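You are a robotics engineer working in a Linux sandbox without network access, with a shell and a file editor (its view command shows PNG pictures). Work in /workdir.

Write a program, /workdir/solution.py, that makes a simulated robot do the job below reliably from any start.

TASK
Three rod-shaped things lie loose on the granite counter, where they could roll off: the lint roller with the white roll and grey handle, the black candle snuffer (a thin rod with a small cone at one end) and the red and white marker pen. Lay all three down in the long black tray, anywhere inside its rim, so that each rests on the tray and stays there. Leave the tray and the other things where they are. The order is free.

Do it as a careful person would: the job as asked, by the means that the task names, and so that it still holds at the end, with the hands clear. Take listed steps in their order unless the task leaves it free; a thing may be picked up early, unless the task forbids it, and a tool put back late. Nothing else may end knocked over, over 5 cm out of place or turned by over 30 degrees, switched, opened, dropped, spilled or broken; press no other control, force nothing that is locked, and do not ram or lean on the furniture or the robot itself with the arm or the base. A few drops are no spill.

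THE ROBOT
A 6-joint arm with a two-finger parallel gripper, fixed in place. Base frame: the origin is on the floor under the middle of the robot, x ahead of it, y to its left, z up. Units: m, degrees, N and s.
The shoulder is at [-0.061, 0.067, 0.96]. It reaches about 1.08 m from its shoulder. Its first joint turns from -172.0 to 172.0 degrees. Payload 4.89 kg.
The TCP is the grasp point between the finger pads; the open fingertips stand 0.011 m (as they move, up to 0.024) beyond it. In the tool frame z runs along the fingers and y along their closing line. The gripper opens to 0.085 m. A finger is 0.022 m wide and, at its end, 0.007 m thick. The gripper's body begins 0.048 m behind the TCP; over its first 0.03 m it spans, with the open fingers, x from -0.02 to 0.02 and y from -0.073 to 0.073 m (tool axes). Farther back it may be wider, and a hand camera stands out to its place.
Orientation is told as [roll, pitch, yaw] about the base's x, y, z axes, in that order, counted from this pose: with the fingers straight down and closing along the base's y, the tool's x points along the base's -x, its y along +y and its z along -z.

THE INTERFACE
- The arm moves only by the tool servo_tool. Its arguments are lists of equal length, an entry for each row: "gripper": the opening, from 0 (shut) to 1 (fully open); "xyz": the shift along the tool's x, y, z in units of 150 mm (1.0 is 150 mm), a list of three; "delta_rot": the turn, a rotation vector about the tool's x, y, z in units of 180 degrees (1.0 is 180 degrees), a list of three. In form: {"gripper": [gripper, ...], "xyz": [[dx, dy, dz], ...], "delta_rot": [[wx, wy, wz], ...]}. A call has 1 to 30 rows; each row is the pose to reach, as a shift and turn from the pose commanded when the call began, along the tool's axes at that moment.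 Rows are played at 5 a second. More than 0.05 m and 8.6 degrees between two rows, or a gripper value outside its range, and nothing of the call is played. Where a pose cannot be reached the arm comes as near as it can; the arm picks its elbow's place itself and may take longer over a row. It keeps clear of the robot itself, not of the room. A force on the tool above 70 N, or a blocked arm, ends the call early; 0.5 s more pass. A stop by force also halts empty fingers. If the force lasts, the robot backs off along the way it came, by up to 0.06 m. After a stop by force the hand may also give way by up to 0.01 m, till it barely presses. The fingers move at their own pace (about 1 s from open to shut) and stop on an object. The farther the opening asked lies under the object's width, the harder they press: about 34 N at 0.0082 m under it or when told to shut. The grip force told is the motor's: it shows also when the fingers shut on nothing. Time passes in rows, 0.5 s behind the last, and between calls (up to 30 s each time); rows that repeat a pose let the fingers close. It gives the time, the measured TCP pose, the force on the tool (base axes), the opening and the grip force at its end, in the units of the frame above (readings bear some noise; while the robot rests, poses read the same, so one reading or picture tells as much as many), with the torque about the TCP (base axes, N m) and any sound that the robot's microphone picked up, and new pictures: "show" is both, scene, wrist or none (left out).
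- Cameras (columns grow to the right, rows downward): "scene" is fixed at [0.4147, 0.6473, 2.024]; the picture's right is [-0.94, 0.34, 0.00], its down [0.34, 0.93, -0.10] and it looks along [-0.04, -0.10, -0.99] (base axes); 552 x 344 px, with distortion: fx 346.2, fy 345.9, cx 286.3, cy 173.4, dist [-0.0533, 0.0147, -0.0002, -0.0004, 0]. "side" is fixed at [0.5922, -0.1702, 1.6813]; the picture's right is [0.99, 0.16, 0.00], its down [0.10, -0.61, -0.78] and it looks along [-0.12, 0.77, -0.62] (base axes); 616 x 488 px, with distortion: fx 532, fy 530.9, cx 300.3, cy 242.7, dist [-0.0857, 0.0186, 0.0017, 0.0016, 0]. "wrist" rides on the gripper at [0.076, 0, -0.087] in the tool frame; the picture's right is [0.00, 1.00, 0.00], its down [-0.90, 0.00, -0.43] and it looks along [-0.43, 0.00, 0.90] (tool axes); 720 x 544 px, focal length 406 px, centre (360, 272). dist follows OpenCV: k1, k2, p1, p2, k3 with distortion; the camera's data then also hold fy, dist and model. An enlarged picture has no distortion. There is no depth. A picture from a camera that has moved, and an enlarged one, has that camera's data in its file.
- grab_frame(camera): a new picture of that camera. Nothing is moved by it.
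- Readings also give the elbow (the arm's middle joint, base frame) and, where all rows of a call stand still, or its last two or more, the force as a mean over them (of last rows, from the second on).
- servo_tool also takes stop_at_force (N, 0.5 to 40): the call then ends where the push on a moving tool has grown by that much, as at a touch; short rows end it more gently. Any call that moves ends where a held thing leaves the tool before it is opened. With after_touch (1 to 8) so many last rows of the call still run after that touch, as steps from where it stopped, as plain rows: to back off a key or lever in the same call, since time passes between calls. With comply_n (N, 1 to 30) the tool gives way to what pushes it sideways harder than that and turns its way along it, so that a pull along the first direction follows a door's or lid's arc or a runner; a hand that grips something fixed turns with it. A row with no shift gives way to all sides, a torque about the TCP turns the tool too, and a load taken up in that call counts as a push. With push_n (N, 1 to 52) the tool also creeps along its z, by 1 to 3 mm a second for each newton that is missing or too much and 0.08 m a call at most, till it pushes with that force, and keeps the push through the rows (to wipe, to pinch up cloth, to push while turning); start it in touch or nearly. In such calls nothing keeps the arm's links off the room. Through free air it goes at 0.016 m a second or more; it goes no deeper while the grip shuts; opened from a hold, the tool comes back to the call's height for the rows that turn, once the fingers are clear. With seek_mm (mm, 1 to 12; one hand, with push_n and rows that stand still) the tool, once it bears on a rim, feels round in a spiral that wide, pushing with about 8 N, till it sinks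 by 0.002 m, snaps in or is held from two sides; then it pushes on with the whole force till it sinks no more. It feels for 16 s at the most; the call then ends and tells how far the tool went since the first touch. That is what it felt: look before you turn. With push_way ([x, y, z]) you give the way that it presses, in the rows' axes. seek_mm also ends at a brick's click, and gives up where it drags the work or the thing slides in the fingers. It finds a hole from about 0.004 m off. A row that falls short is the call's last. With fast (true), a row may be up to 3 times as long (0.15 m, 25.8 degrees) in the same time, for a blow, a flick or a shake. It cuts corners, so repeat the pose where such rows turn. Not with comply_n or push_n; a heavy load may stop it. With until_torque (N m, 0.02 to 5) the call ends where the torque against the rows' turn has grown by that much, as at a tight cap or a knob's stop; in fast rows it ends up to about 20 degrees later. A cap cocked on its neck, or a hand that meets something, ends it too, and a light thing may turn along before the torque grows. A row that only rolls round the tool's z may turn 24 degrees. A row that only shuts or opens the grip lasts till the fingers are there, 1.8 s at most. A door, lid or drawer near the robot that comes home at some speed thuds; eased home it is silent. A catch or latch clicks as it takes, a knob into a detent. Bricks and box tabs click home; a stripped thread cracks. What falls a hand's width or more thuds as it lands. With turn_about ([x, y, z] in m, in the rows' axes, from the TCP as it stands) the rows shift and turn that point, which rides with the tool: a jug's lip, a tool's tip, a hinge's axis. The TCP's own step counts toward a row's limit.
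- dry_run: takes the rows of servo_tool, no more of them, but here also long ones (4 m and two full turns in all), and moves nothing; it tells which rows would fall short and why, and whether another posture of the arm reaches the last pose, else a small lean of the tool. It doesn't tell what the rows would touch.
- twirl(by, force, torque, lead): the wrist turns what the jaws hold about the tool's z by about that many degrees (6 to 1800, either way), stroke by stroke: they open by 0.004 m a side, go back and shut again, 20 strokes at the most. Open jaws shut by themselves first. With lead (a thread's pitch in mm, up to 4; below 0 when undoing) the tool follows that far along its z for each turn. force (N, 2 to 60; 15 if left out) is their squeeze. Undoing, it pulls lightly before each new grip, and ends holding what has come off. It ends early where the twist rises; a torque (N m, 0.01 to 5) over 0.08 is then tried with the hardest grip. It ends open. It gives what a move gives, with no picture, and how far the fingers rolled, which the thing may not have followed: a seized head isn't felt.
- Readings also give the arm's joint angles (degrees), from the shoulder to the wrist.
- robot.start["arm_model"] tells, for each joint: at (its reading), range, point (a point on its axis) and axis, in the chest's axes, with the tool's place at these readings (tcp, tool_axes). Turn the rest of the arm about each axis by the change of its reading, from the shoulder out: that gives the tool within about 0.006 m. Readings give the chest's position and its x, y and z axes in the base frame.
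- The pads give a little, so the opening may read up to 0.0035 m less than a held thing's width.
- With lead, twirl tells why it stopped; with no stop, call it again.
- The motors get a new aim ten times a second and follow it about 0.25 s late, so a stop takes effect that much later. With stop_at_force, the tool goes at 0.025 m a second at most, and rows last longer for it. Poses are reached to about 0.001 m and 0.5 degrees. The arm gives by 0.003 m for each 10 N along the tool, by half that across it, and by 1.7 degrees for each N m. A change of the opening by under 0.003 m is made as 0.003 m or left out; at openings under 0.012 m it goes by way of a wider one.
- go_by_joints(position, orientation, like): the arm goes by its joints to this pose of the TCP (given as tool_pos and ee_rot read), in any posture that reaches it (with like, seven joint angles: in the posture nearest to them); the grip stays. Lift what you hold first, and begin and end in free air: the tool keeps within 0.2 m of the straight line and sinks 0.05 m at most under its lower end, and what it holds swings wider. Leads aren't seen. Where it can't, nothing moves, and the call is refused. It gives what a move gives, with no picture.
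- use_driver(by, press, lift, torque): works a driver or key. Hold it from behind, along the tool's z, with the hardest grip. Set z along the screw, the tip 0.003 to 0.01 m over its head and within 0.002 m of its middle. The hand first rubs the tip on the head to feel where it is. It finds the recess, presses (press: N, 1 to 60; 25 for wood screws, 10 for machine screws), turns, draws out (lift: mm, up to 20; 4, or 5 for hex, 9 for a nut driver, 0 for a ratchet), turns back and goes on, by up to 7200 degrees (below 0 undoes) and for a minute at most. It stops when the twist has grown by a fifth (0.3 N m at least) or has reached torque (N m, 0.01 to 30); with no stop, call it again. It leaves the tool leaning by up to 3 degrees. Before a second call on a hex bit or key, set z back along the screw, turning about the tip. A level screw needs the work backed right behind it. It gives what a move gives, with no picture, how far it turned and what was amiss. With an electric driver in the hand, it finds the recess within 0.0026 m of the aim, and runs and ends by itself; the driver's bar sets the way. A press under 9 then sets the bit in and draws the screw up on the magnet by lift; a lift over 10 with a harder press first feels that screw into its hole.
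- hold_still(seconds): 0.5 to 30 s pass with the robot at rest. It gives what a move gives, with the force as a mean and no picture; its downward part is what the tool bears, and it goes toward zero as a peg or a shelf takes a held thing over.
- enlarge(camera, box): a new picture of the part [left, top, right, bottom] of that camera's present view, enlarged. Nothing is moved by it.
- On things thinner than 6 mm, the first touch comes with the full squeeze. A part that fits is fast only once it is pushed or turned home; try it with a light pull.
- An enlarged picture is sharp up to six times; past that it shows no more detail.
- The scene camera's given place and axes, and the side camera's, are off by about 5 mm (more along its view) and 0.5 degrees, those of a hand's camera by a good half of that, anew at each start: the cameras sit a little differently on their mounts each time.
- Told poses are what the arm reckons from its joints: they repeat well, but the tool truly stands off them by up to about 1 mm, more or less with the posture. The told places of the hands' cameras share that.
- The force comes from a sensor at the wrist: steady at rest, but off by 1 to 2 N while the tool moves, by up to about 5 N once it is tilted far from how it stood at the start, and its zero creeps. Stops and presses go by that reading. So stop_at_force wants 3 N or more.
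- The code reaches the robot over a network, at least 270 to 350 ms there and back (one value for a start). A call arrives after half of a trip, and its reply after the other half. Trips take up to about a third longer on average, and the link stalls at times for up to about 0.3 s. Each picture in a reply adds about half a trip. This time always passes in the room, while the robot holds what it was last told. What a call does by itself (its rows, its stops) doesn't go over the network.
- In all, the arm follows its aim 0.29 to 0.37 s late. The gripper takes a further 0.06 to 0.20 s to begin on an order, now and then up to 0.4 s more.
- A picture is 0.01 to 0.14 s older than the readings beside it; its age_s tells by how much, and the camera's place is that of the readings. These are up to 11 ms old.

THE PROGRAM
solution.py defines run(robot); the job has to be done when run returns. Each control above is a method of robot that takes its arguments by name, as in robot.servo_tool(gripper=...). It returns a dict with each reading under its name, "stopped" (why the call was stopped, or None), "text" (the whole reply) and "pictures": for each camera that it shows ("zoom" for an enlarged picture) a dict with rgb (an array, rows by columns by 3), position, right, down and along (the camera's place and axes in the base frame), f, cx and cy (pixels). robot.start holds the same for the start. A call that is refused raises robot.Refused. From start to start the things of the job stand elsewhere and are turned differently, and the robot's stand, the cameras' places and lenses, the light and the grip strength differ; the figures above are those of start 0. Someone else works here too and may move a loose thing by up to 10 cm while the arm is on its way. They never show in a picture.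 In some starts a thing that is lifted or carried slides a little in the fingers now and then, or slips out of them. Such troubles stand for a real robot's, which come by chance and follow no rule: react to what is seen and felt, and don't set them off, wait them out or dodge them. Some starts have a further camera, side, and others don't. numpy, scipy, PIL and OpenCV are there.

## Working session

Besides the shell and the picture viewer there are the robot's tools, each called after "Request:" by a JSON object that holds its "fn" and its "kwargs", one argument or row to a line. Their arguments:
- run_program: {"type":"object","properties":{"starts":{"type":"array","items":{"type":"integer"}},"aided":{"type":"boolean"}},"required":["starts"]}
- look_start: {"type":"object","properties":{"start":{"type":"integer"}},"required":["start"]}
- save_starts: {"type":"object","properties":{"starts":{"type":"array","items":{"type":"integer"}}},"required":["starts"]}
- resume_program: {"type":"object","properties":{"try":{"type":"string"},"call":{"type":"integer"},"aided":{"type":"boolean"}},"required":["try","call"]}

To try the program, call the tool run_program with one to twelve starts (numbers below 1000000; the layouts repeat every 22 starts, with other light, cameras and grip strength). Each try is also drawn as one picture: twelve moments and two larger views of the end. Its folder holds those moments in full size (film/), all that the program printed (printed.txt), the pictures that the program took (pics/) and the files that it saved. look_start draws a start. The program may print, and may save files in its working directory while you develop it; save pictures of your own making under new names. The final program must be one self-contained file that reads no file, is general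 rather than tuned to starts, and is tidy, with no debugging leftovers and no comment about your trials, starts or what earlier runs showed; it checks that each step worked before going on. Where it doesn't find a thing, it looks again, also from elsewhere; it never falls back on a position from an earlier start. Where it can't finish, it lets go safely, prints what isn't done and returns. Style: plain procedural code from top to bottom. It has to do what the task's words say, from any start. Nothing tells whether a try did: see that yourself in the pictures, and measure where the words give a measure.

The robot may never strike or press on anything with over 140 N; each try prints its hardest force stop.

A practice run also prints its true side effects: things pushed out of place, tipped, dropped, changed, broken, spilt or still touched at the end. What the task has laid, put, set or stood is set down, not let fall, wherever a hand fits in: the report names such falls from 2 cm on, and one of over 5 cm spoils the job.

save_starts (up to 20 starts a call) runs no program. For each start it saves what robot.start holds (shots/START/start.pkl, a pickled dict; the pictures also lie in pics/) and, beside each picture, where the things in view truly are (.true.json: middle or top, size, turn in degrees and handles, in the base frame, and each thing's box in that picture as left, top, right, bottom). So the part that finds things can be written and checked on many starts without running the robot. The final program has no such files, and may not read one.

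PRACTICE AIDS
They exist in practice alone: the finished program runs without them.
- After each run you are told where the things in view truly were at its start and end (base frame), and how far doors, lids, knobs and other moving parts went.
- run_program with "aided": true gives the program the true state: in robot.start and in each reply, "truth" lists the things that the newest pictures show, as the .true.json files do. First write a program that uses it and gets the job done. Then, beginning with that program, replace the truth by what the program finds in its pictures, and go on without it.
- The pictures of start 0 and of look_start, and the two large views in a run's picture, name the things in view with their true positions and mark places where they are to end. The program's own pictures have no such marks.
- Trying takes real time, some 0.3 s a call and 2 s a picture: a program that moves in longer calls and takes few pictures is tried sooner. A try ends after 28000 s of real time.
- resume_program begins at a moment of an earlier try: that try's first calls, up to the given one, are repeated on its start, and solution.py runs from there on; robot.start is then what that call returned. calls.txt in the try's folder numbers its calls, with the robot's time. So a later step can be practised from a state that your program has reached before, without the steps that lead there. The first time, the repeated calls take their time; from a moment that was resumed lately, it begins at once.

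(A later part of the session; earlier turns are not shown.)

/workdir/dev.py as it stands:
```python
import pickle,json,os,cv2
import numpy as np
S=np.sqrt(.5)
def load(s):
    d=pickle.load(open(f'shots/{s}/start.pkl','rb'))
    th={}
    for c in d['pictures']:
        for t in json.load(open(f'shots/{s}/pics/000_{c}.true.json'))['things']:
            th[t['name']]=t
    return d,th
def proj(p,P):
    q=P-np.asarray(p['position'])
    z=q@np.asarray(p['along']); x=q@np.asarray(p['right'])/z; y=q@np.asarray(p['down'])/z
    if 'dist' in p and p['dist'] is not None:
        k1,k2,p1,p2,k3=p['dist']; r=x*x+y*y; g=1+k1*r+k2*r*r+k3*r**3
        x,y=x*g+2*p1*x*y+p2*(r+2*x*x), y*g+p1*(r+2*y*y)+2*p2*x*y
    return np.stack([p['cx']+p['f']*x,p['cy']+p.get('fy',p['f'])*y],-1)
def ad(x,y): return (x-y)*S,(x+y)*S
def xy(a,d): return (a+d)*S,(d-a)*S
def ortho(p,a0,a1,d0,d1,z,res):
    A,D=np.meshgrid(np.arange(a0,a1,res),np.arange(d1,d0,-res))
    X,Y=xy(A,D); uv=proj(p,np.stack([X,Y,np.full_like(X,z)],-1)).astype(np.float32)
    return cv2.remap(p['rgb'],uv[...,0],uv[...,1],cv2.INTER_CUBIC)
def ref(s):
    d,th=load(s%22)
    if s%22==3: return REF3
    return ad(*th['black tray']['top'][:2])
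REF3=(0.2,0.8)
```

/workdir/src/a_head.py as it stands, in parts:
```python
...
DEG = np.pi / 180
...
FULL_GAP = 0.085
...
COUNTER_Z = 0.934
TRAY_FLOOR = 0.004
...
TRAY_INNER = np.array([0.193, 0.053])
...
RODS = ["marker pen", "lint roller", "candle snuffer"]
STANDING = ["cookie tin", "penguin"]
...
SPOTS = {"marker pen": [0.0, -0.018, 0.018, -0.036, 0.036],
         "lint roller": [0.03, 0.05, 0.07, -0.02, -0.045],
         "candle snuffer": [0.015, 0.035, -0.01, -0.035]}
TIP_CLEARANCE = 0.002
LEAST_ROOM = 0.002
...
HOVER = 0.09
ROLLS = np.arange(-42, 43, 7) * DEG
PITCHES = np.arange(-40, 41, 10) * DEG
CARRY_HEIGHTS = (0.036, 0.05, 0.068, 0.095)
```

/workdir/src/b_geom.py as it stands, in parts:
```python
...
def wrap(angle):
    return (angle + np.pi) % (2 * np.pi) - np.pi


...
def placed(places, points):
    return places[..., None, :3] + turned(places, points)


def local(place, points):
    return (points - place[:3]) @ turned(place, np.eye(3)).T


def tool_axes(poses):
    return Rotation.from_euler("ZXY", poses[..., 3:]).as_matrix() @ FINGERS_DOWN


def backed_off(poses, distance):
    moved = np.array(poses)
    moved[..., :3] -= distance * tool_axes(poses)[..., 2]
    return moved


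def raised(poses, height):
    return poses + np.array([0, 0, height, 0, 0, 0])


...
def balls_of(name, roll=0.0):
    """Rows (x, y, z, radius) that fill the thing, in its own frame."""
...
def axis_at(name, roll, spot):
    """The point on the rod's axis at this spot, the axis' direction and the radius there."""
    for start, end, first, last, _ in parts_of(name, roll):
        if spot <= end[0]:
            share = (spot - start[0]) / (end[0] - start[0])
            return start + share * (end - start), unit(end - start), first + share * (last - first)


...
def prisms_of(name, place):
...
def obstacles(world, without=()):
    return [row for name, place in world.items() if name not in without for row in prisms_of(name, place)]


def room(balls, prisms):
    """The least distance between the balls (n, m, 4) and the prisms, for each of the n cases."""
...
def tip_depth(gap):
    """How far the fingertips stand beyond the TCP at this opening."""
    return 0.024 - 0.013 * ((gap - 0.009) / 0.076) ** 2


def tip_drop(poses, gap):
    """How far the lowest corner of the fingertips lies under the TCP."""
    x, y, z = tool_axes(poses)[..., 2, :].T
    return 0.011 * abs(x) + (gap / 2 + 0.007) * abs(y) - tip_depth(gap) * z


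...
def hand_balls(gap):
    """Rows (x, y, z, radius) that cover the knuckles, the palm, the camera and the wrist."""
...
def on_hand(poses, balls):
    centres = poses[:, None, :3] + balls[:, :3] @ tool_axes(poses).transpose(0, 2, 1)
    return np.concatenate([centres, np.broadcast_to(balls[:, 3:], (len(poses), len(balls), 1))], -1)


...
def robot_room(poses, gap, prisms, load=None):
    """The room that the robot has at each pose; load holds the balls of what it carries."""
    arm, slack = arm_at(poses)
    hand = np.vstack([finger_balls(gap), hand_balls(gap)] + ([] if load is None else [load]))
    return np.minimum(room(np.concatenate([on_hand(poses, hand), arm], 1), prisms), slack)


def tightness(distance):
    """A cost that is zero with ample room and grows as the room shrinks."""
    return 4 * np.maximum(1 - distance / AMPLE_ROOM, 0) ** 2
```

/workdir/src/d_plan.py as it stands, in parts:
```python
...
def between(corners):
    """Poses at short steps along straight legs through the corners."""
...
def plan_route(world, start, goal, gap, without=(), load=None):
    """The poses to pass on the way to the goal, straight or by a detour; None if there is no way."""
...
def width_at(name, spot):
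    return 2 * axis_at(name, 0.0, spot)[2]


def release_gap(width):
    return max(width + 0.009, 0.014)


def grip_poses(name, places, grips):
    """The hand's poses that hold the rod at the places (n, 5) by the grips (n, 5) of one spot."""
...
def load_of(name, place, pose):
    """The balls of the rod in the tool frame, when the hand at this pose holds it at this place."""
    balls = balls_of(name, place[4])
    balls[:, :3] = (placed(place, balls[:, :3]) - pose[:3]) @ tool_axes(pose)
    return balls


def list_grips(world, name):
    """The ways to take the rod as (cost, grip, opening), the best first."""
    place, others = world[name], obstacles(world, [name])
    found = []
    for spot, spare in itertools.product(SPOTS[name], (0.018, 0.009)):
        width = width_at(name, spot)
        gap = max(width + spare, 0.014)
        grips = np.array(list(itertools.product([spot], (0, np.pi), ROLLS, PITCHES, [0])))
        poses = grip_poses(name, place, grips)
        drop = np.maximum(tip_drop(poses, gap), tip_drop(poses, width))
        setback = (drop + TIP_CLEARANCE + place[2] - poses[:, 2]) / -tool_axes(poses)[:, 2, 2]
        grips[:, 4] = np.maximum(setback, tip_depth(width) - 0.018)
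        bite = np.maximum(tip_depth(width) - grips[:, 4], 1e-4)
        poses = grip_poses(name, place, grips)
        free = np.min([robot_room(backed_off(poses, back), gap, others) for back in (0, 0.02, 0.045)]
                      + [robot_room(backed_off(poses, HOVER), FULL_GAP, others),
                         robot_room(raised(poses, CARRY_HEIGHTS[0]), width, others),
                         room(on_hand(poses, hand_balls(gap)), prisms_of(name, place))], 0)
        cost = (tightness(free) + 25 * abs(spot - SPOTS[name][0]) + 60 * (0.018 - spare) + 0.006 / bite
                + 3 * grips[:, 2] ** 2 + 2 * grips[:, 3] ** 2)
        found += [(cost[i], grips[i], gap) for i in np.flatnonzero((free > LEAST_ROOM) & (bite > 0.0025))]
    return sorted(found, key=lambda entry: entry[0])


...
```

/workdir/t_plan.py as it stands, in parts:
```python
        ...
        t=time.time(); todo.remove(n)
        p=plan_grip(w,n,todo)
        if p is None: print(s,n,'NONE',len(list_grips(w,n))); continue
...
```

```bash
cd /workdir; python3 - <<'E'
s=open('src/d_plan.py').read()
i=s.index('def list_grips')
s=s[:i]+'''def list_grips(world, name, without=()):
    """Distinct ways to take the rod, the best first: dicts of cost, grip, opening, pose and load."""
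    place, others = world[name], obstacles(world, [name, *without])
    found = []
    for spot, spare in itertools.product(SPOTS[name], (0.018, 0.009)):
        width = width_at(name, spot)
        gap = max(width + spare, 0.014)
        grips = np.array(list(itertools.product([spot], (0, np.pi), ROLLS, PITCHES, [0])))
        poses = grip_poses(name, place, grips)
        drop = np.maximum(tip_drop(poses, gap), tip_drop(poses, width))
        setback = (drop + TIP_CLEARANCE + place[2] - poses[:, 2]) / -tool_axes(poses)[:, 2, 2]
        grips[:, 4] = np.maximum(setback, tip_depth(width) - 0.018)
        bite = np.maximum(tip_depth(width) - grips[:, 4], 1e-4)
        poses = grip_poses(name, place, grips)
        free = np.min([robot_room(backed_off(poses, back), gap, others) for back in (0, 0.02, 0.045)]
                      + [robot_room(backed_off(poses, HOVER), FULL_GAP, others),
                         robot_room(raised(poses, CARRY_HEIGHTS[0]), width, others),
                         room(on_hand(poses, hand_balls(gap)), prisms_of(name, place))], 0)
        cost = (tightness(free) + 25 * abs(spot - SPOTS[name][0]) + 60 * (0.018 - spare) + 0.006 / bite
                + 3 * grips[:, 2] ** 2 + 2 * grips[:, 3] ** 2)
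        found += [{"cost": cost[i], "grip": grips[i], "gap": gap, "pose": poses[i]}
                  for i in np.flatnonzero((free > LEAST_ROOM) & (bite > 0.0025))]
    distinct = []
    for way in sorted(found, key=lambda way: way["cost"]):
        if len(distinct) < 24 and all(abs(way["grip"] - other["grip"]).dot([0, 1, 1.2, 1, 0]) > 0.16 for other in distinct):
            distinct.append(dict(way, load=load_of(name, place, way["pose"])))
    return distinct


def list_slots(world, name, others):
    """Places for the rod in the tray, its balls and the fingertips' at each, and what each place costs."""
    now = world[name]
    balls = balls_of(name, now[4])
    reach = TRAY_INNER[0] - (abs(balls[:, 0]) + balls[:, 3]).max() - 0.012
    grid = np.array(list(itertools.product(np.linspace(-reach, reach, 5), np.linspace(-0.03, 0.03, 11),
                                           (0, np.pi), np.array([-6, -3, 0, 3, 6]) * DEG)))
    slots = np.c_[placed(world["tray"], np.c_[grid[:, :2], np.full(len(grid), TRAY_FLOOR)]),
                  world["tray"][3] + grid[:, 2] + grid[:, 3], np.full(len(grid), now[4])]
    (x, y, z), _, radius = axis_at(name, now[4], SPOTS[name][0])
    balls = np.vstack([balls] + [[x, y + side * (radius + 0.005), z, 0.008] for side in (-1, 1)])
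    balls = np.concatenate([placed(slots, balls[:, :3]), np.tile(balls[:, 3:], (len(slots), 1, 1))], -1)
    free = room(balls, others)
    cost = tightness(free)
    if name == "lint roller":
        cost -= 2 * np.linalg.norm(slots[:, :2] - now[:2], axis=1)
    fit = free >= min(0.006, free.max() - 0.002)
    return slots[fit], balls[fit].astype(np.float32), cost[fit]


def list_layings(world, name, ways, others):
    """What it costs to lay the rod in each slot by each way of holding it, and the hand's pose for that."""
    slots, balls, slot_cost = list_slots(world, name, others)
    held, costs, poses = [], [], []
    for way in ways:
        spot, yaw, roll, pitch, setback = way["grip"]
        width = width_at(name, spot)
        for laid_roll in [roll] if name == "candle snuffer" else sorted({roll, 0.0, -roll}):
            pose = grip_poses(name, slots, [spot, yaw, laid_roll, pitch, setback])
            free = np.minimum(robot_room(pose, release_gap(width), others, way["load"]),
                              robot_room(raised(pose, CARRY_HEIGHTS[1]), width, others))
            cost = way["cost"] + slot_cost + tightness(free) + 3 * laid_roll ** 2 + 0.3 * abs(pose[:, 3] - way["pose"][3])
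            held.append(way)
            costs.append(np.where(free > LEAST_ROOM, cost, NO_WAY))
            poses.append(pose)
    return {"slots": slots, "balls": balls, "ways": held, "costs": np.array(costs), "poses": np.array(poses)}


def cost_of_the_rest(layings):
    """For each slot of the first rod, the cost of the best way to lay the later rods beside it."""
    total = np.zeros([len(laying["slots"]) for laying in layings], np.float32)
    for i, later in enumerate(layings[1:], 1):
        total += later["costs"].min(0).reshape([-1 if k == i else 1 for k in range(len(layings))])
        xs, ys, _, radii = np.moveaxis(later["balls"], -1, 0)
        for j, earlier in enumerate(layings[:i]):
            apart = np.ones((total.shape[j], total.shape[i]), np.float32)
            for x, y, _, radius in earlier["balls"][:, :-2].transpose(1, 2, 0)[..., None, None]:
                apart = np.minimum(apart, (np.sqrt((x - xs) ** 2 + (y - ys) ** 2) - radius - radii).min(-1))
            total += tightness(apart).reshape([total.shape[k] if k in (i, j) else 1 for k in range(len(layings))])
    return total.reshape(len(total), -1).min(1)


def plan_carry(world, name, way, goal):
    """The lowest clear route for the held rod to a pose right above the goal; None if there is none."""
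    others, start, load = obstacles(world, [name]), way["pose"], way["load"]
    width = width_at(name, way["grip"][0])
    underside = (on_hand(start[None], load)[0, :, 2] - load[:, 3]).min() - COUNTER_Z
    for height in CARRY_HEIGHTS:
        lifted, above = raised(start, max(height - underside, 0)), raised(goal, height - TRAY_FLOOR)
        lifts = robot_room(between([start, lifted]), width, others, load)
        sinks = robot_room(between([above, goal]), width, others, load)
        if lifts.min() < min(lifts[0], LEAST_ROOM) - 0.001 or sinks.min() < 0.001:
            return None
        route = min(lifts[-1], sinks[0]) > 0.005 and plan_route(world, lifted, above, width, [name], load)
        if route:
            return [lifted] + route
    return None


def plan_transfer(world, name, ways, later):
    """The best of the ways to hold the rod, with its slot, route and last pose; None if none will do."""
    others = obstacles(world, [name, *later])
    layings = [list_layings(world, name, ways, others)] if ways else []
    for other in later:
        grips = list_grips(world, other, RODS)
        layings += [list_layings(world, other, grips, others)] if ways and grips else []
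    if not layings:
        return None
    first = layings[0]
    costs = np.where(first["costs"] < NO_WAY, first["costs"] + cost_of_the_rest(layings), np.inf)
    plans = []
    for _ in range(25):
        row, slot = np.unravel_index(np.argmin(costs), costs.shape)
        if len(plans) == 4 or costs[row, slot] >= min([plan["cost"] for plan in plans], default=np.inf):
            break
        way, goal = first["ways"][row], first["poses"][row, slot]
        route = plan_carry(world, name, way, goal)
        if route:
            extra_height = max(pose[2] for pose in route) - goal[2] - CARRY_HEIGHTS[0]
            plans.append(dict(way, cost=costs[row, slot] + 40 * max(extra_height, 0), slot=first["slots"][slot],
                              route=route, goal=goal))
        costs[row, abs(first["poses"][row] - goal).dot([1, 1, 0, 0.1, 0, 0]) < 0.06] = np.inf
    return min(plans, key=lambda plan: plan["cost"], default=None)
'''
open('src/d_plan.py','w').write(s)
open('src/a_head.py','a').write('NO_WAY = 50.0\n')
s=open('t_plan.py').read()
i=s.index("        p=plan_grip")
s=s[:i]+'''        p=plan_transfer(w,n,list_grips(w,n),todo)
        if p is None: print(s,n,'NONE',len(list_grips(w,n))); continue
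        g=p['grip']; pose=p['pose']; sl=p['slot']
        print(s,n[:6],f'c={p["cost"]:.1f} s={g[0]:.3f} roll={g[2]/DEG:.0f} pitch={g[3]/DEG:.0f} bite={tip_depth(width_at(n,g[0]))-g[4]:.4f} gap={p["gap"]:.3f} yaw {pose[3]/DEG:.0f}->{p["goal"][3]/DEG:.0f} r{p["goal"][4]/DEG:.0f} slot',local(w['tray'],sl[:3])[:2],f'{wrap(sl[3]-w["tray"][3])/DEG:.0f} h={max(q[2] for q in p["route"])-pose[2]:.3f} n={len(p["route"])} free={room(np.c_[placed(sl,balls_of(n)[:,:3]),balls_of(n)[:,3]][None],obstacles(w,[n]+todo))[0]:.4f} t={time.time()-t:.1f}')
        w[n]=sl
'''
open('t_plan.py','w').write(s)
E
python3 t_plan.py $(seq 0 10) > /tmp/p1 & python3 t_plan.py $(seq 11 21) > /tmp/p2; wait; cat /tmp/p1 /tmp/p2
```

```text
0 marker c=6.6 s=0.000 roll=0 pitch=-10 bite=0.0052 gap=0.036 yaw 9->-51 r0 slot [0.109 0.018] 174 h=0.036 n=4 free=0.0123 t=1.9
0 lint r c=4.2 s=0.030 roll=21 pitch=10 bite=0.0110 gap=0.069 yaw -45->132 r0 slot [-0.062  0.   ] 177 h=0.037 n=4 free=0.0093 t=0.6
0 candle c=4.3 s=0.015 roll=-7 pitch=-10 bite=0.0180 gap=0.023 yaw 137->140 r-7 slot [ 0.07 -0.03] 3 h=0.106 n=4 free=0.0105 t=0.3
1 marker c=4.9 s=0.000 roll=0 pitch=0 bite=0.0070 gap=0.036 yaw 3->-39 r0 slot [ 0.109 -0.018] 6 h=0.036 n=2 free=0.0135 t=1.8
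1 lint r c=2.8 s=0.030 roll=-14 pitch=10 bite=0.0144 gap=0.069 yaw 153->138 r0 slot [-0.062 -0.   ] -177 h=0.036 n=4 free=0.0093 t=0.6
1 candle c=4.1 s=0.015 roll=0 pitch=-10 bite=0.0180 gap=0.023 yaw 135->132 r0 slot [0.07 0.03] -3 h=0.106 n=4 free=0.0105 t=0.4
2 marker c=5.4 s=0.000 roll=0 pitch=0 bite=0.0070 gap=0.036 yaw 45->129 r0 slot [-0.109 -0.018] 174 h=0.036 n=2 free=0.0135 t=1.7
2 lint r c=3.2 s=0.030 roll=-7 pitch=0 bite=0.0180 gap=0.069 yaw 135->132 r0 slot [0.062 0.   ] -3 h=0.036 n=4 free=0.0093 t=0.6
2 candle c=3.5 s=0.015 roll=0 pitch=-10 bite=0.0180 gap=0.023 yaw 135->-42 r0 slot [-0.07  0.03] -177 h=0.067 n=4 free=0.0104 t=0.4
3 marker c=9.0 s=0.000 roll=0 pitch=-20 bite=0.0034 gap=0.036 yaw 67->48 r0 slot [-0.054  0.018] 6 h=0.036 n=2 free=0.0190 t=1.6
3 lint r c=5.8 s=0.030 roll=14 pitch=-20 bite=0.0131 gap=0.069 yaw 44->48 r0 slot [0.062 0.   ] 6 h=0.036 n=2 free=0.0090 t=0.5
3 candle c=4.1 s=0.015 roll=0 pitch=-30 bite=0.0180 gap=0.023 yaw 129->36 r0 slot [-0.07 -0.03] 174 h=0.038 n=2 free=0.0063 t=0.2
4 marker c=5.5 s=0.000 roll=0 pitch=0 bite=0.0070 gap=0.036 yaw -55->-51 r0 slot [-0.109 -0.018] 174 h=0.036 n=2 free=0.0135 t=1.8
4 lint r c=3.8 s=0.030 roll=-21 pitch=10 bite=0.0110 gap=0.069 yaw 135->132 r0 slot [0.062 0.   ] -3 h=0.037 n=4 free=0.0093 t=0.6
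4 candle c=2.4 s=0.015 roll=0 pitch=-10 bite=0.0180 gap=0.023 yaw 139->-42 r0 slot [-0.07  0.03] -177 h=0.038 n=4 free=0.0105 t=0.3
5 marker c=6.8 s=0.000 roll=7 pitch=0 bite=0.0051 gap=0.027 yaw 58->129 r-7 slot [0.109 0.018] 174 h=0.036 n=4 free=0.0123 t=1.7
5 lint r c=3.2 s=0.030 roll=0 pitch=-10 bite=0.0180 gap=0.069 yaw 68->-48 r0 slot [-0.062 -0.   ] 177 h=0.036 n=4 free=0.0093 t=0.6
5 candle c=4.1 s=0.015 roll=0 pitch=-10 bite=0.0180 gap=0.023 yaw 135->138 r0 slot [ 0.07 -0.03] 3 h=0.106 n=4 free=0.0104 t=0.4
6 marker c=5.4 s=0.000 roll=0 pitch=0 bite=0.0070 gap=0.036 yaw 45->129 r0 slot [-0.109 -0.018] 174 h=0.036 n=2 free=0.0135 t=1.5
6 lint r c=2.9 s=0.030 roll=0 pitch=-10 bite=0.0180 gap=0.069 yaw 31->132 r0 slot [0.062 0.   ] -3 h=0.036 n=4 free=0.0093 t=0.5
6 candle c=1.5 s=0.015 roll=0 pitch=0 bite=0.0180 gap=0.023 yaw 143->138 r0 slot [-0.07  0.03] -177 h=0.038 n=4 free=0.0104 t=0.2
7 marker c=4.4 s=0.000 roll=0 pitch=0 bite=0.0070 gap=0.036 yaw 132->129 r0 slot [0.109 0.018] 174 h=0.036 n=4 free=0.0123 t=1.6
7 lint r c=2.6 s=0.030 roll=-7 pitch=-10 bite=0.0180 gap=0.069 yaw 127->132 r0 slot [-0.062  0.   ] 177 h=0.036 n=2 free=0.0093 t=0.5
7 candle c=4.1 s=0.015 roll=0 pitch=-10 bite=0.0180 gap=0.023 yaw 135->138 r0 slot [ 0.07 -0.03] 3 h=0.106 n=4 free=0.0104 t=0.3
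8 marker c=4.7 s=0.000 roll=0 pitch=0 bite=0.0070 gap=0.036 yaw -27->-39 r0 slot [ 0.109 -0.018] 6 h=0.036 n=2 free=0.0135 t=1.5
8 lint r c=2.8 s=0.030 roll=-7 pitch=10 bite=0.0180 gap=0.069 yaw 174->138 r0 slot [-0.062  0.   ] -177 h=0.036 n=4 free=0.0093 t=0.6
8 candle c=4.1 s=0.015 roll=0 pitch=-10 bite=0.0180 gap=0.023 yaw 135->132 r0 slot [0.07 0.03] -3 h=0.106 n=4 free=0.0104 t=0.3
9 marker c=6.1 s=0.018 roll=7 pitch=0 bite=0.0051 gap=0.036 yaw 26->-39 r-7 slot [ 0.109 -0.018] 6 h=0.036 n=4 free=0.0135 t=1.5
9 lint r c=3.1 s=0.030 roll=0 pitch=-10 bite=0.0180 gap=0.069 yaw 46->138 r0 slot [-0.062  0.   ] -177 h=0.036 n=2 free=0.0093 t=0.5
9 candle c=4.1 s=0.015 roll=0 pitch=-10 bite=0.0180 gap=0.023 yaw 135->132 r0 slot [0.07 0.03] -3 h=0.106 n=4 free=0.0104 t=0.4
10 marker c=4.9 s=0.000 roll=0 pitch=0 bite=0.0070 gap=0.036 yaw -52->-51 r0 slot [0.109 0.018] -6 h=0.036 n=4 free=0.0135 t=1.6
10 lint r c=2.8 s=0.030 roll=-7 pitch=10 bite=0.0180 gap=0.069 yaw 177->132 r0 slot [-0.062  0.   ] 177 h=0.036 n=2 free=0.0093 t=0.5
10 candle c=4.1 s=0.015 roll=0 pitch=-10 bite=0.0180 gap=0.023 yaw 135->138 r0 slot [ 0.07 -0.03] 3 h=0.106 n=4 free=0.0104 t=0.3
11 marker c=6.7 s=0.000 roll=0 pitch=0 bite=0.0070 gap=0.036 yaw 7->-39 r0 slot [-0.109  0.018] -174 h=0.036 n=2 free=0.0135 t=1.8
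11 lint r c=4.3 s=0.050 roll=-14 pitch=-10 bite=0.0144 gap=0.069 yaw 48->138 r-14 slot [0.062 0.   ] 3 h=0.036 n=4 free=0.0093 t=0.6
11 candle c=2.2 s=0.015 roll=7 pitch=-10 bite=0.0180 gap=0.023 yaw 51->-50 r7 slot [-0.07 -0.03] 177 h=0.038 n=4 free=0.0104 t=0.2
12 marker c=5.4 s=0.000 roll=0 pitch=0 bite=0.0070 gap=0.036 yaw 45->129 r0 slot [-0.109 -0.018] 174 h=0.036 n=2 free=0.0135 t=1.6
12 lint r c=3.1 s=0.030 roll=7 pitch=0 bite=0.0180 gap=0.069 yaw -45->-48 r0 slot [0.062 0.   ] -3 h=0.036 n=4 free=0.0093 t=0.6
12 candle c=2.4 s=0.015 roll=0 pitch=0 bite=0.0180 gap=0.023 yaw -37->138 r0 slot [-0.07  0.03] -177 h=0.038 n=4 free=0.0104 t=0.2
13 marker c=5.7 s=0.000 roll=0 pitch=0 bite=0.0070 gap=0.036 yaw 45->129 r0 slot [-0.109 -0.018] 174 h=0.036 n=2 free=0.0135 t=1.7
13 lint r c=3.4 s=0.030 roll=14 pitch=0 bite=0.0161 gap=0.069 yaw -31->-48 r0 slot [0.062 0.   ] -3 h=0.036 n=4 free=0.0093 t=0.6
13 candle c=2.4 s=0.015 roll=0 pitch=0 bite=0.0180 gap=0.023 yaw 131->-42 r0 slot [-0.07  0.03] -177 h=0.038 n=4 free=0.0104 t=0.2
14 marker c=5.9 s=0.000 roll=7 pitch=0 bite=0.0051 gap=0.036 yaw 45->129 r7 slot [-0.109 -0.018] 174 h=0.036 n=2 free=0.0135 t=1.7
14 lint r c=3.4 s=0.030 roll=14 pitch=10 bite=0.0144 gap=0.069 yaw -50->-48 r0 slot [ 0.062 -0.   ] -3 h=0.036 n=4 free=0.0093 t=0.6
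14 candle c=2.3 s=0.015 roll=0 pitch=0 bite=0.0180 gap=0.023 yaw -27->138 r0 slot [-0.07  0.03] -177 h=0.038 n=4 free=0.0104 t=0.2
15 marker c=6.6 s=0.000 roll=0 pitch=0 bite=0.0070 gap=0.036 yaw -85->-39 r0 slot [-0.109  0.018] 6 h=0.036 n=2 free=0.0123 t=1.7
15 lint r c=4.3 s=0.030 roll=-21 pitch=10 bite=0.0110 gap=0.069 yaw 134->138 r0 slot [0.062 0.   ] 3 h=0.037 n=4 free=0.0093 t=0.6
15 candle c=2.7 s=0.015 roll=0 pitch=-20 bite=0.0180 gap=0.023 yaw 135->-48 r0 slot [-0.07 -0.03] 177 h=0.038 n=4 free=0.0104 t=0.2
16 marker c=6.4 s=-0.036 roll=0 pitch=0 bite=0.0070 gap=0.036 yaw 45->-39 r0 slot [-0.109  0.018] 6 h=0.036 n=2 free=0.0123 t=1.6
16 lint r c=5.1 s=0.030 roll=14 pitch=10 bite=0.0144 gap=0.060 yaw -45->-42 r14 slot [0.062 0.   ] 3 h=0.036 n=4 free=0.0093 t=0.6
16 candle c=2.7 s=0.015 roll=7 pitch=0 bite=0.0180 gap=0.023 yaw -32->134 r7 slot [-0.07 -0.03] 177 h=0.038 n=2 free=0.0105 t=0.2
17 marker c=5.0 s=0.000 roll=0 pitch=0 bite=0.0070 gap=0.036 yaw 144->141 r0 slot [ 0.109 -0.018] -174 h=0.036 n=2 free=0.0123 t=1.6
17 lint r c=3.0 s=0.030 roll=14 pitch=-10 bite=0.0144 gap=0.069 yaw -25->-42 r0 slot [-0.062  0.   ] -177 h=0.036 n=4 free=0.0093 t=0.6
17 candle c=4.1 s=0.015 roll=0 pitch=-10 bite=0.0180 gap=0.023 yaw 135->132 r0 slot [0.07 0.03] -3 h=0.106 n=4 free=0.0104 t=0.4
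18 marker c=5.7 s=-0.018 roll=0 pitch=0 bite=0.0070 gap=0.036 yaw 45->129 r0 slot [0.109 0.018] 174 h=0.036 n=4 free=0.0123 t=1.5
18 lint r c=3.1 s=0.030 roll=0 pitch=0 bite=0.0180 gap=0.069 yaw 43->132 r0 slot [-0.062  0.   ] 177 h=0.036 n=2 free=0.0093 t=0.5
18 candle c=4.1 s=0.015 roll=0 pitch=-10 bite=0.0180 gap=0.023 yaw 135->138 r0 slot [ 0.07 -0.03] 3 h=0.106 n=4 free=0.0105 t=0.3
19 marker c=6.7 s=-0.018 roll=0 pitch=-10 bite=0.0052 gap=0.036 yaw 58->-39 r0 slot [-0.109  0.018] 6 h=0.036 n=2 free=0.0123 t=1.4
19 lint r c=4.1 s=0.030 roll=-21 pitch=10 bite=0.0110 gap=0.069 yaw 135->138 r0 slot [0.062 0.   ] 3 h=0.037 n=4 free=0.0093 t=0.6
19 candle c=2.7 s=0.015 roll=0 pitch=-20 bite=0.0180 gap=0.023 yaw 135->-48 r0 slot [-0.07 -0.03] 177 h=0.038 n=4 free=0.0105 t=0.2
20 marker c=5.5 s=0.000 roll=0 pitch=0 bite=0.0070 gap=0.036 yaw 23->-39 r0 slot [-0.109  0.018] 6 h=0.036 n=2 free=0.0123 t=1.6
20 lint r c=3.3 s=0.030 roll=-7 pitch=-10 bite=0.0180 gap=0.069 yaw 135->138 r0 slot [0.062 0.   ] 3 h=0.036 n=4 free=0.0093 t=0.6
20 candle c=2.4 s=0.015 roll=0 pitch=-10 bite=0.0180 gap=0.023 yaw 135->-48 r0 slot [-0.07 -0.03] 177 h=0.038 n=4 free=0.0105 t=0.2
21 marker c=5.6 s=0.000 roll=0 pitch=0 bite=0.0070 gap=0.036 yaw 26->-39 r0 slot [-0.109  0.018] 6 h=0.036 n=2 free=0.0123 t=1.6
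21 lint r c=3.4 s=0.030 roll=14 pitch=0 bite=0.0161 gap=0.069 yaw -45->-42 r0 slot [0.062 0.   ] 3 h=0.036 n=4 free=0.0093 t=0.6
21 candle c=2.4 s=0.015 roll=0 pitch=-10 bite=0.0180 gap=0.023 yaw 135->-48 r0 slot [-0.07 -0.03] 177 h=0.038 n=4 free=0.0104 t=0.2
```

```bash
cd /workdir; cat > src/e_move.py <<'E'

# ---------------------------------------------------------------- moving


def hand_pose(job):
    reading = job["reading"]
    yaw, roll, pitch = Rotation.from_euler("xyz", reading["ee_rot"], degrees=True).as_euler("ZXY")
    bearing = reading["joint angles"][0] * DEG
    return np.r_[reading["tool_pos"], bearing + wrap(yaw - bearing), roll, pitch]


def play(job, poses, gaps, **options):
    """Send the poses as rows; tells whether all of them were played."""
    gaps = np.broadcast_to(gaps, len(poses))
    for first in range(0, len(poses), 30):
        here, rows = hand_pose(job), poses[first:first + 30]
        axes = tool_axes(here)
        job["reading"] = job["robot"].servo_tool(
            gripper=(gaps[first:first + 30] / FULL_GAP).tolist(),
            xyz=((rows[:, :3] - here[:3]) @ axes / 0.15).tolist(),
            delta_rot=(Rotation.from_matrix(axes.T @ tool_axes(rows)).as_rotvec() / np.pi).tolist(),
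            **options)
        if job["reading"]["stopped"]:
            return False
    return True


def move(job, goal, gap, step=0.04, **options):
    """Go straight to the goal, starting and ending softly, by at most this step in a row."""
    start = hand_pose(job)
    turn = np.linalg.norm(goal[3:] - start[3:]) + abs(goal[4:] - start[4:]).max()
    rows = max(np.linalg.norm(goal[:3] - start[:3]) / step, turn / (7.5 * DEG))
    speeds = np.ones(int(rows) + 3)
    speeds[[0, -1]], speeds[[1, -2]] = 0.3, 0.7
    shares = np.r_[np.cumsum(speeds) / speeds.sum(), 1]
    return play(job, start + shares[:, None] * (goal - start), gap, **options)


def follow(job, route, gap, step=0.04):
    return all(abs(pose - hand_pose(job)).max() < 0.004 or move(job, pose, gap, step) for pose in route)


def set_gap(job, gaps):
    """Stand still and take the fingers through these openings."""
    play(job, np.tile(hand_pose(job), (len(gaps), 1)), np.array(gaps))


def travel(job, world, goal):
    """Take the open, empty hand to the goal; tells whether it got there."""
    route = plan_route(world, hand_pose(job), goal, FULL_GAP)
    return bool(route) and follow(job, route, FULL_GAP)


def lookout(world, x, y, height, yaw, pitch):
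    """A pose of the hand from which to look, given in the counter's frame."""
    counter = world["counter"]
    return np.r_[placed(counter, [[x, y, height]])[0], counter[3] + (90 + yaw) * DEG, 0, pitch * DEG]
E
cat > src/x_aided.py <<'E'

import pickle
np.set_printoptions(precision=4, suppress=True, linewidth=200)
NAMES = {"long black tray": "tray", "tall cookie tin": "cookie tin", "pottery penguin": "penguin"}
LOG = []


def say(job, *a):
    r = job["reading"]
    print(f"[{r['time_s']}] gap {r['finger_gap']} F {r['contact_force']} M {r['moment']} stop {r['stopped']}", *a)


def look(job, world, tag):
    r = job["robot"].grab_frame(camera="wrist")
    p = dict(r["pictures"]["wrist"]); p["rgb"] = cv2.imencode(".png", p["rgb"])[1]
    LOG.append(dict(tag=tag, pic=p, truth=r["truth"], pose=hand_pose(job), gap=job["reading"]["finger_gap"]))
    for t in r["truth"]:
        n = NAMES.get(t["name"], t["name"])
        if n in RODS + STANDING + ["tray"]:
            new = np.array([*t["centre"][:2], COUNTER_Z if t["foot_top_z"][0] < 0.936 else COUNTER_Z + TRAY_FLOOR, t["yaw"] * DEG, 0])
            if n in world and np.linalg.norm(new[:2] - world[n][:2]) > 0.002:
                print("   ", tag, n, "moved", (new - world[n])[:2], round(wrap(new[3] - world[n][3]) / DEG), t["foot_top_z"], t["tilt"])
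            world[n] = new
    return r["truth"]


def in_tray(world, name):
    b = balls_of(name)
    q = local(world["tray"], placed(world[name], b[:, :3]))
    return bool((abs(q[:, :2]) + 0.5 * b[:, 3:] < TRAY_INNER).all())


def run(robot):
    job = {"robot": robot, "reading": robot.start}
    t = [t for t in robot.start["truth"] if t["name"] == "black tray"][0]
    S = np.sqrt(.5)
    a, d = (t["top"][0] - t["top"][1]) * S, (t["top"][0] + t["top"][1]) * S
    if abs(t["yaw"] + 45) > 5:
        a, d = 0.2, 0.8
    a -= .294; d -= .073
    world = {"counter": np.array([(a + d) * S, (d - a) * S, COUNTER_Z, -45 * DEG, 0])}
    views = [(0.1, -0.02, 0.29, 0, -12), (-0.06, -0.02, 0.27, 25, -10), (0.24, -0.02, 0.27, -25, -10)]
    try:
        for v in views:
            print(travel(job, world, lookout(world, *v)), job["reading"]["joint angles"])
            look(job, world, "survey")
        for attempt in range(9):
            left = [n for n in RODS if not in_tray(world, n)]
            if not left:
                break
            for name in left:
                later = [n for n in left if n != name]
                plan = plan_transfer(world, name, list_grips(world, name), later)
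                if plan:
                    break
            else:
                print("NO PLAN"); break
            print("==", name, plan["grip"], plan["pose"], plan["goal"])
            if not travel(job, world, backed_off(plan["pose"], HOVER)):
                say(job, "no travel"); continue
            before = world[name]
            look(job, world, "hover " + name)
            if np.linalg.norm(world[name][:2] - before[:2]) > 0.003:
                continue
            set_gap(job, [plan["gap"]])
            move(job, backed_off(plan["pose"], 0.05), plan["gap"])
            ok = move(job, plan["pose"], plan["gap"], 0.005, stop_at_force=6)
            say(job, "down", hand_pose(job) - plan["pose"])
            look(job, world, "down " + name)
            set_gap(job, [0, 0])
            say(job, "shut", job["reading"]["gripper_force"])
            print([t for t in look(job, world, "shut " + name) if t["name"] == name])
            width = width_at(name, plan["grip"][0])
            held = abs(job["reading"]["finger_gap"] - width) < max(0.3 * width, 0.003)
            for pose in plan["route"]:
                if held:
                    held = follow(job, [pose], 0, 0.025)
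                    say(job, "carry")
            print([t for t in look(job, world, "above " + name) if t["name"] == name])
            if held:
                held = move(job, raised(plan["goal"], 0.005), 0, 0.005, stop_at_force=4)
                say(job, "near", hand_pose(job) - plan["goal"])
                if held:
                    move(job, raised(plan["goal"], -0.006), 0, 0.001, stop_at_force=3)
                    say(job, "touch", hand_pose(job) - plan["goal"])
                print([t for t in look(job, world, "touch " + name) if t["name"] == name])
            gap = release_gap(width)
            set_gap(job, [gap, gap])
            say(job, "open")
            move(job, backed_off(hand_pose(job), 0.05), gap, 0.015)
            set_gap(job, [FULL_GAP])
            world[name] = plan["slot"]
            look(job, world, "laid " + name)
            for v in views[2:0:-1]:
                travel(job, world, lookout(world, *v))
                look(job, world, "round")
    finally:
        pickle.dump(dict(log=LOG, counter=world["counter"]), open("log.pkl", "wb"))
E
cat src/a_head.py src/b_geom.py src/d_plan.py src/e_move.py src/x_aided.py > solution.py
```

```text
(no output)
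```

Request:
{"fn": "run_program", "kwargs": {
  "starts": [0,1],
  "aided": true
}}

```text
start 0: the program ran to its end; ended at 162 s after 77 calls; force stops 0; side effects: none; picture: runs/004_start0/film.png
truly, at the start (base frame, m): candle snuffer middle [0.349, 0.839, 0.956], turned -45.0 degrees; black tray top [0.7, 0.502, 0.938], turned -45.0 degrees; lint roller middle [0.492, 0.851, 0.96], turned -45.0 degrees; marker pen middle [0.472, 0.718, 0.943], turned -171.0 degrees
truly, at the end (base frame, m): candle snuffer middle [0.729, 0.432, 0.96], turned -42.0 degrees; black tray top [0.7, 0.502, 0.938], turned -45.0 degrees; lint roller middle [0.657, 0.547, 0.964], turned 132.0 degrees; marker pen middle [0.791, 0.438, 0.947], turned 129.0 degrees; cookie tin lid middle [0.34, 0.933, 1.155], turned -45.0 degrees; tall cookie tin middle [0.34, 0.933, 1.048], turned -45.0 degrees; ceramic cottage middle [0.674, 0.811, 1.354], turned -45.0 degrees; pottery penguin middle [0.756, 0.584, 0.994], turned -75.0 degrees
29] 20
[{'name': 'lint roller', 'centre': [0.655, 0.546, 0.995], 'size': [0.217, 0.051, 0.051], 'yaw': 132.0, 'tilt': 20, 'foot_top_z': [0.961, 1.029], 'handles': [[0.693, 0.504, 0.995]]}]
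[92.8] gap 0.0517 F [-0.3, -0.7, -1.3] M [0.11, -0.06, 0.02] stop None near [-0.0002  0.0004  0.0052 -0.0017  0.     -0.0017]
[95.5] gap 0.0517 F [-0.4, -0.5, 0.2] M [0.05, -0.15, 0.03] stop stopped in row 9: the force on the tool changed by as much as was asked; the commanded pose now lies on the row's line, as far along as the tool got touch [ 0.0004  0.0007  0.0009 -0.0017  0.      0.    ]
[{'name': 'lint roller', 'centre': [0.656, 0.547, 0.964], 'size': [0.217, 0.051, 0.051], 'yaw': 132.0, 'tilt': 20, 'foot_top_z': [0.93, 0.997], 'handles': [[0.694, 0.505, 0.963]]}]
[97.9] gap 0.0605 F [-0.4, -0.4, 0.5] M [0.07, -0.08, 0.02] stop None open
== candle snuffer [ 0.015   3.1416 -0.1222 -0.1745  0.006 ] [ 0.3599  0.8272  0.9732  2.3835 -0.1222 -0.1745] [ 0.7395  0.4203  0.9772  2.4359 -0.1222 -0.1745]
[124.0] gap 0.0232 F [-0.1, -1.2, 0.2] M [0.16, -0.02, 0.01] stop None down [-0.0008 -0.0007  0.0005  0.001   0.0053  0.0005]
[126.5] gap 0.0049 F [-0.2, -1.1, 0.2] M [0.16, -0.01, 0.0] stop None shut 30.8
[{'name': 'candle snuffer', 'centre': [0.349, 0.838, 0.956], 'size': [0.218, 0.034, 0.045], 'yaw': -45.0, 'tilt': 2, 'foot_top_z': [0.933, 0.98]}]
[129.0] gap 0.0049 F [0.1, -0.9, -1.7] M [0.15, 0.01, 0.01] stop None carry
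[135.0] gap 0.0049 F [0.5, 0.2, -1.3] M [-0.05, 0.07, 0.01] stop None carry
[136.8] gap 0.0049 F [0.1, -0.8, -1.1] M [0.11, 0.03, 0.02] stop None carry
[139.2] gap 0.0049 F [0.2, -0.9, 0.0] M [0.08, 0.03, 0.04] stop None carry
    above candle snuffer candle snuffer moved [ 0.379 -0.406] 3 [0.969, 1.016] 2
[{'name': 'candle snuffer', 'centre': [0.728, 0.432, 0.992], 'size': [0.218, 0.034, 0.045], 'yaw': -42.0, 'tilt': 2, 'foot_top_z': [0.969, 1.016]}]
[142.6] gap 0.0049 F [0.5, -0.7, 0.0] M [0.06, 0.07, 0.04] stop None near [ 0.0006  0.0002  0.0056  0.0011 -0.0015 -0.0031]
[145.2] gap 0.0049 F [0.0, -0.8, -0.2] M [0.19, 0.06, -0.01] stop stopped in row 9: the force on the tool changed by as much as was asked; the commanded pose now lies on the row's line, as far along as the tool got touch [ 0.0004 -0.0004  0.0004  0.0012 -0.0033  0.0004]
[{'name': 'candle snuffer', 'centre': [0.729, 0.431, 0.96], 'size': [0.218, 0.034, 0.045], 'yaw': -42.0, 'tilt': 2, 'foot_top_z': [0.936, 0.985]}]
[147.4] gap 0.014 F [0.1, -0.8, 0.4] M [0.1, 0.02, 0.01] stop None open

start 1: the program ran to its end; ended at 153 s after 75 calls; force stops 0; side effects: none; picture: runs/004_start1/film.png
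truly, at the start (base frame, m): candle snuffer middle [0.371, 0.675, 0.956], turned -45.0 degrees; black tray top [0.722, 0.339, 0.938], turned -45.0 degrees; lint roller middle [0.548, 0.726, 0.96], turned 153.0 degrees; marker pen middle [0.508, 0.553, 0.943], turned 3.0 degrees; long black tray middle [0.722, 0.339, 0.945], turned -45.0 degrees; pottery penguin middle [0.778, 0.421, 0.994], turned -75.0 degrees
truly, at the end (base frame, m): candle snuffer middle [0.792, 0.312, 0.96], turned -48.0 degrees; black tray top [0.722, 0.339, 0.938], turned -45.0 degrees; lint roller middle [0.679, 0.384, 0.964], turned 137.0 degrees; marker pen middle [0.785, 0.249, 0.947], turned -39.0 degrees; cookie tin lid middle [0.361, 0.77, 1.155], turned -45.0 degrees; tall cookie tin middle [0.361, 0.77, 1.048], turned -45.0 degrees; ceramic cottage middle [0.674, 0.67, 1.354], turned -45.0 degrees; pottery penguin middle [0.778, 0.421, 0.994], turned -75.0 degrees
 14
[{'name': 'lint roller', 'centre': [0.677, 0.383, 0.995], 'size': [0.217, 0.051, 0.051], 'yaw': 138.0, 'tilt': 14, 'foot_top_z': [0.963, 1.027], 'handles': [[0.719, 0.346, 0.995]]}]
[83.9] gap 0.0515 F [0.6, 0.2, -1.0] M [-0.01, 0.09, 0.01] stop None near [ 0.0002 -0.0003  0.0052 -0.0052  0.     -0.    ]
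[86.6] gap 0.0515 F [0.5, 0.0, 0.8] M [0.08, 0.18, 0.01] stop stopped in row 9: the force on the tool changed by as much as was asked; the commanded pose now lies on the row's line, as far along as the tool got touch [ 0.0004 -0.0002  0.0009 -0.0052  0.     -0.0035]
[{'name': 'lint roller', 'centre': [0.678, 0.383, 0.964], 'size': [0.217, 0.051, 0.051], 'yaw': 138.0, 'tilt': 14, 'foot_top_z': [0.933, 0.995], 'handles': [[0.72, 0.345, 0.964]]}]
[89.0] gap 0.0605 F [0.5, 0.4, 0.2] M [-0.03, 0.07, 0.0] stop None open
== candle snuffer [ 0.015   3.1416  0.     -0.1745  0.006 ] [ 0.3823  0.6637  0.9733  2.3562  0.     -0.1745] [ 0.8032  0.2991  0.9773  2.3038  0.     -0.1745]
[115.5] gap 0.0226 F [0.2, -0.3, 1.6] M [0.01, -0.01, -0.01] stop None down [ 0.0002 -0.0005 -0.0001  0.0009  0.0052 -0.0017]
[118.0] gap 0.0047 F [0.0, -0.4, 1.4] M [0.04, -0.03, -0.03] stop None shut 39.3
[{'name': 'candle snuffer', 'centre': [0.371, 0.675, 0.956], 'size': [0.218, 0.034, 0.045], 'yaw': -45.0, 'tilt': 2, 'foot_top_z': [0.933, 0.98]}]
[120.6] gap 0.0047 F [0.0, -0.3, -0.4] M [0.03, -0.03, -0.03] stop None carry
[126.6] gap 0.0047 F [0.1, -0.1, 0.3] M [0.0, 0.0, -0.01] stop None carry
[128.4] gap 0.0047 F [0.0, -0.3, 0.2] M [0.02, -0.02, -0.01] stop None carry
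[130.8] gap 0.0047 F [-0.1, 0.0, 1.1] M [-0.03, -0.07, -0.02] stop None carry
    above candle snuffer candle snuffer moved [ 0.422 -0.363] -3 [0.969, 1.017] 2
[{'name': 'candle snuffer', 'centre': [0.793, 0.312, 0.993], 'size': [0.218, 0.034, 0.045], 'yaw': -48.0, 'tilt': 2, 'foot_top_z': [0.969, 1.017]}]
[134.2] gap 0.0047 F [0.2, -0.1, 0.9] M [0.0, -0.02, -0.01] stop None near [-0.0006  0.0001  0.0051  0.0049 -0.0017 -0.    ]
[136.8] gap 0.0047 F [-0.1, -0.7, 1.3] M [0.04, -0.04, -0.05] stop stopped in row 9: the force on the tool changed by as much as was asked; the commanded pose now lies on the row's line, as far along as the tool got touch [-0.0005  0.0002  0.      0.0032 -0.0017 -0.0017]
[{'name': 'candle snuffer', 'centre': [0.792, 0.312, 0.96], 'size': [0.218, 0.034, 0.045], 'yaw': -47.0, 'tilt': 2, 'foot_top_z': [0.936, 0.984]}]
[139.2] gap 0.014 F [-0.3, -0.3, 1.1] M [0.02, -0.1, -0.03] stop None open
```

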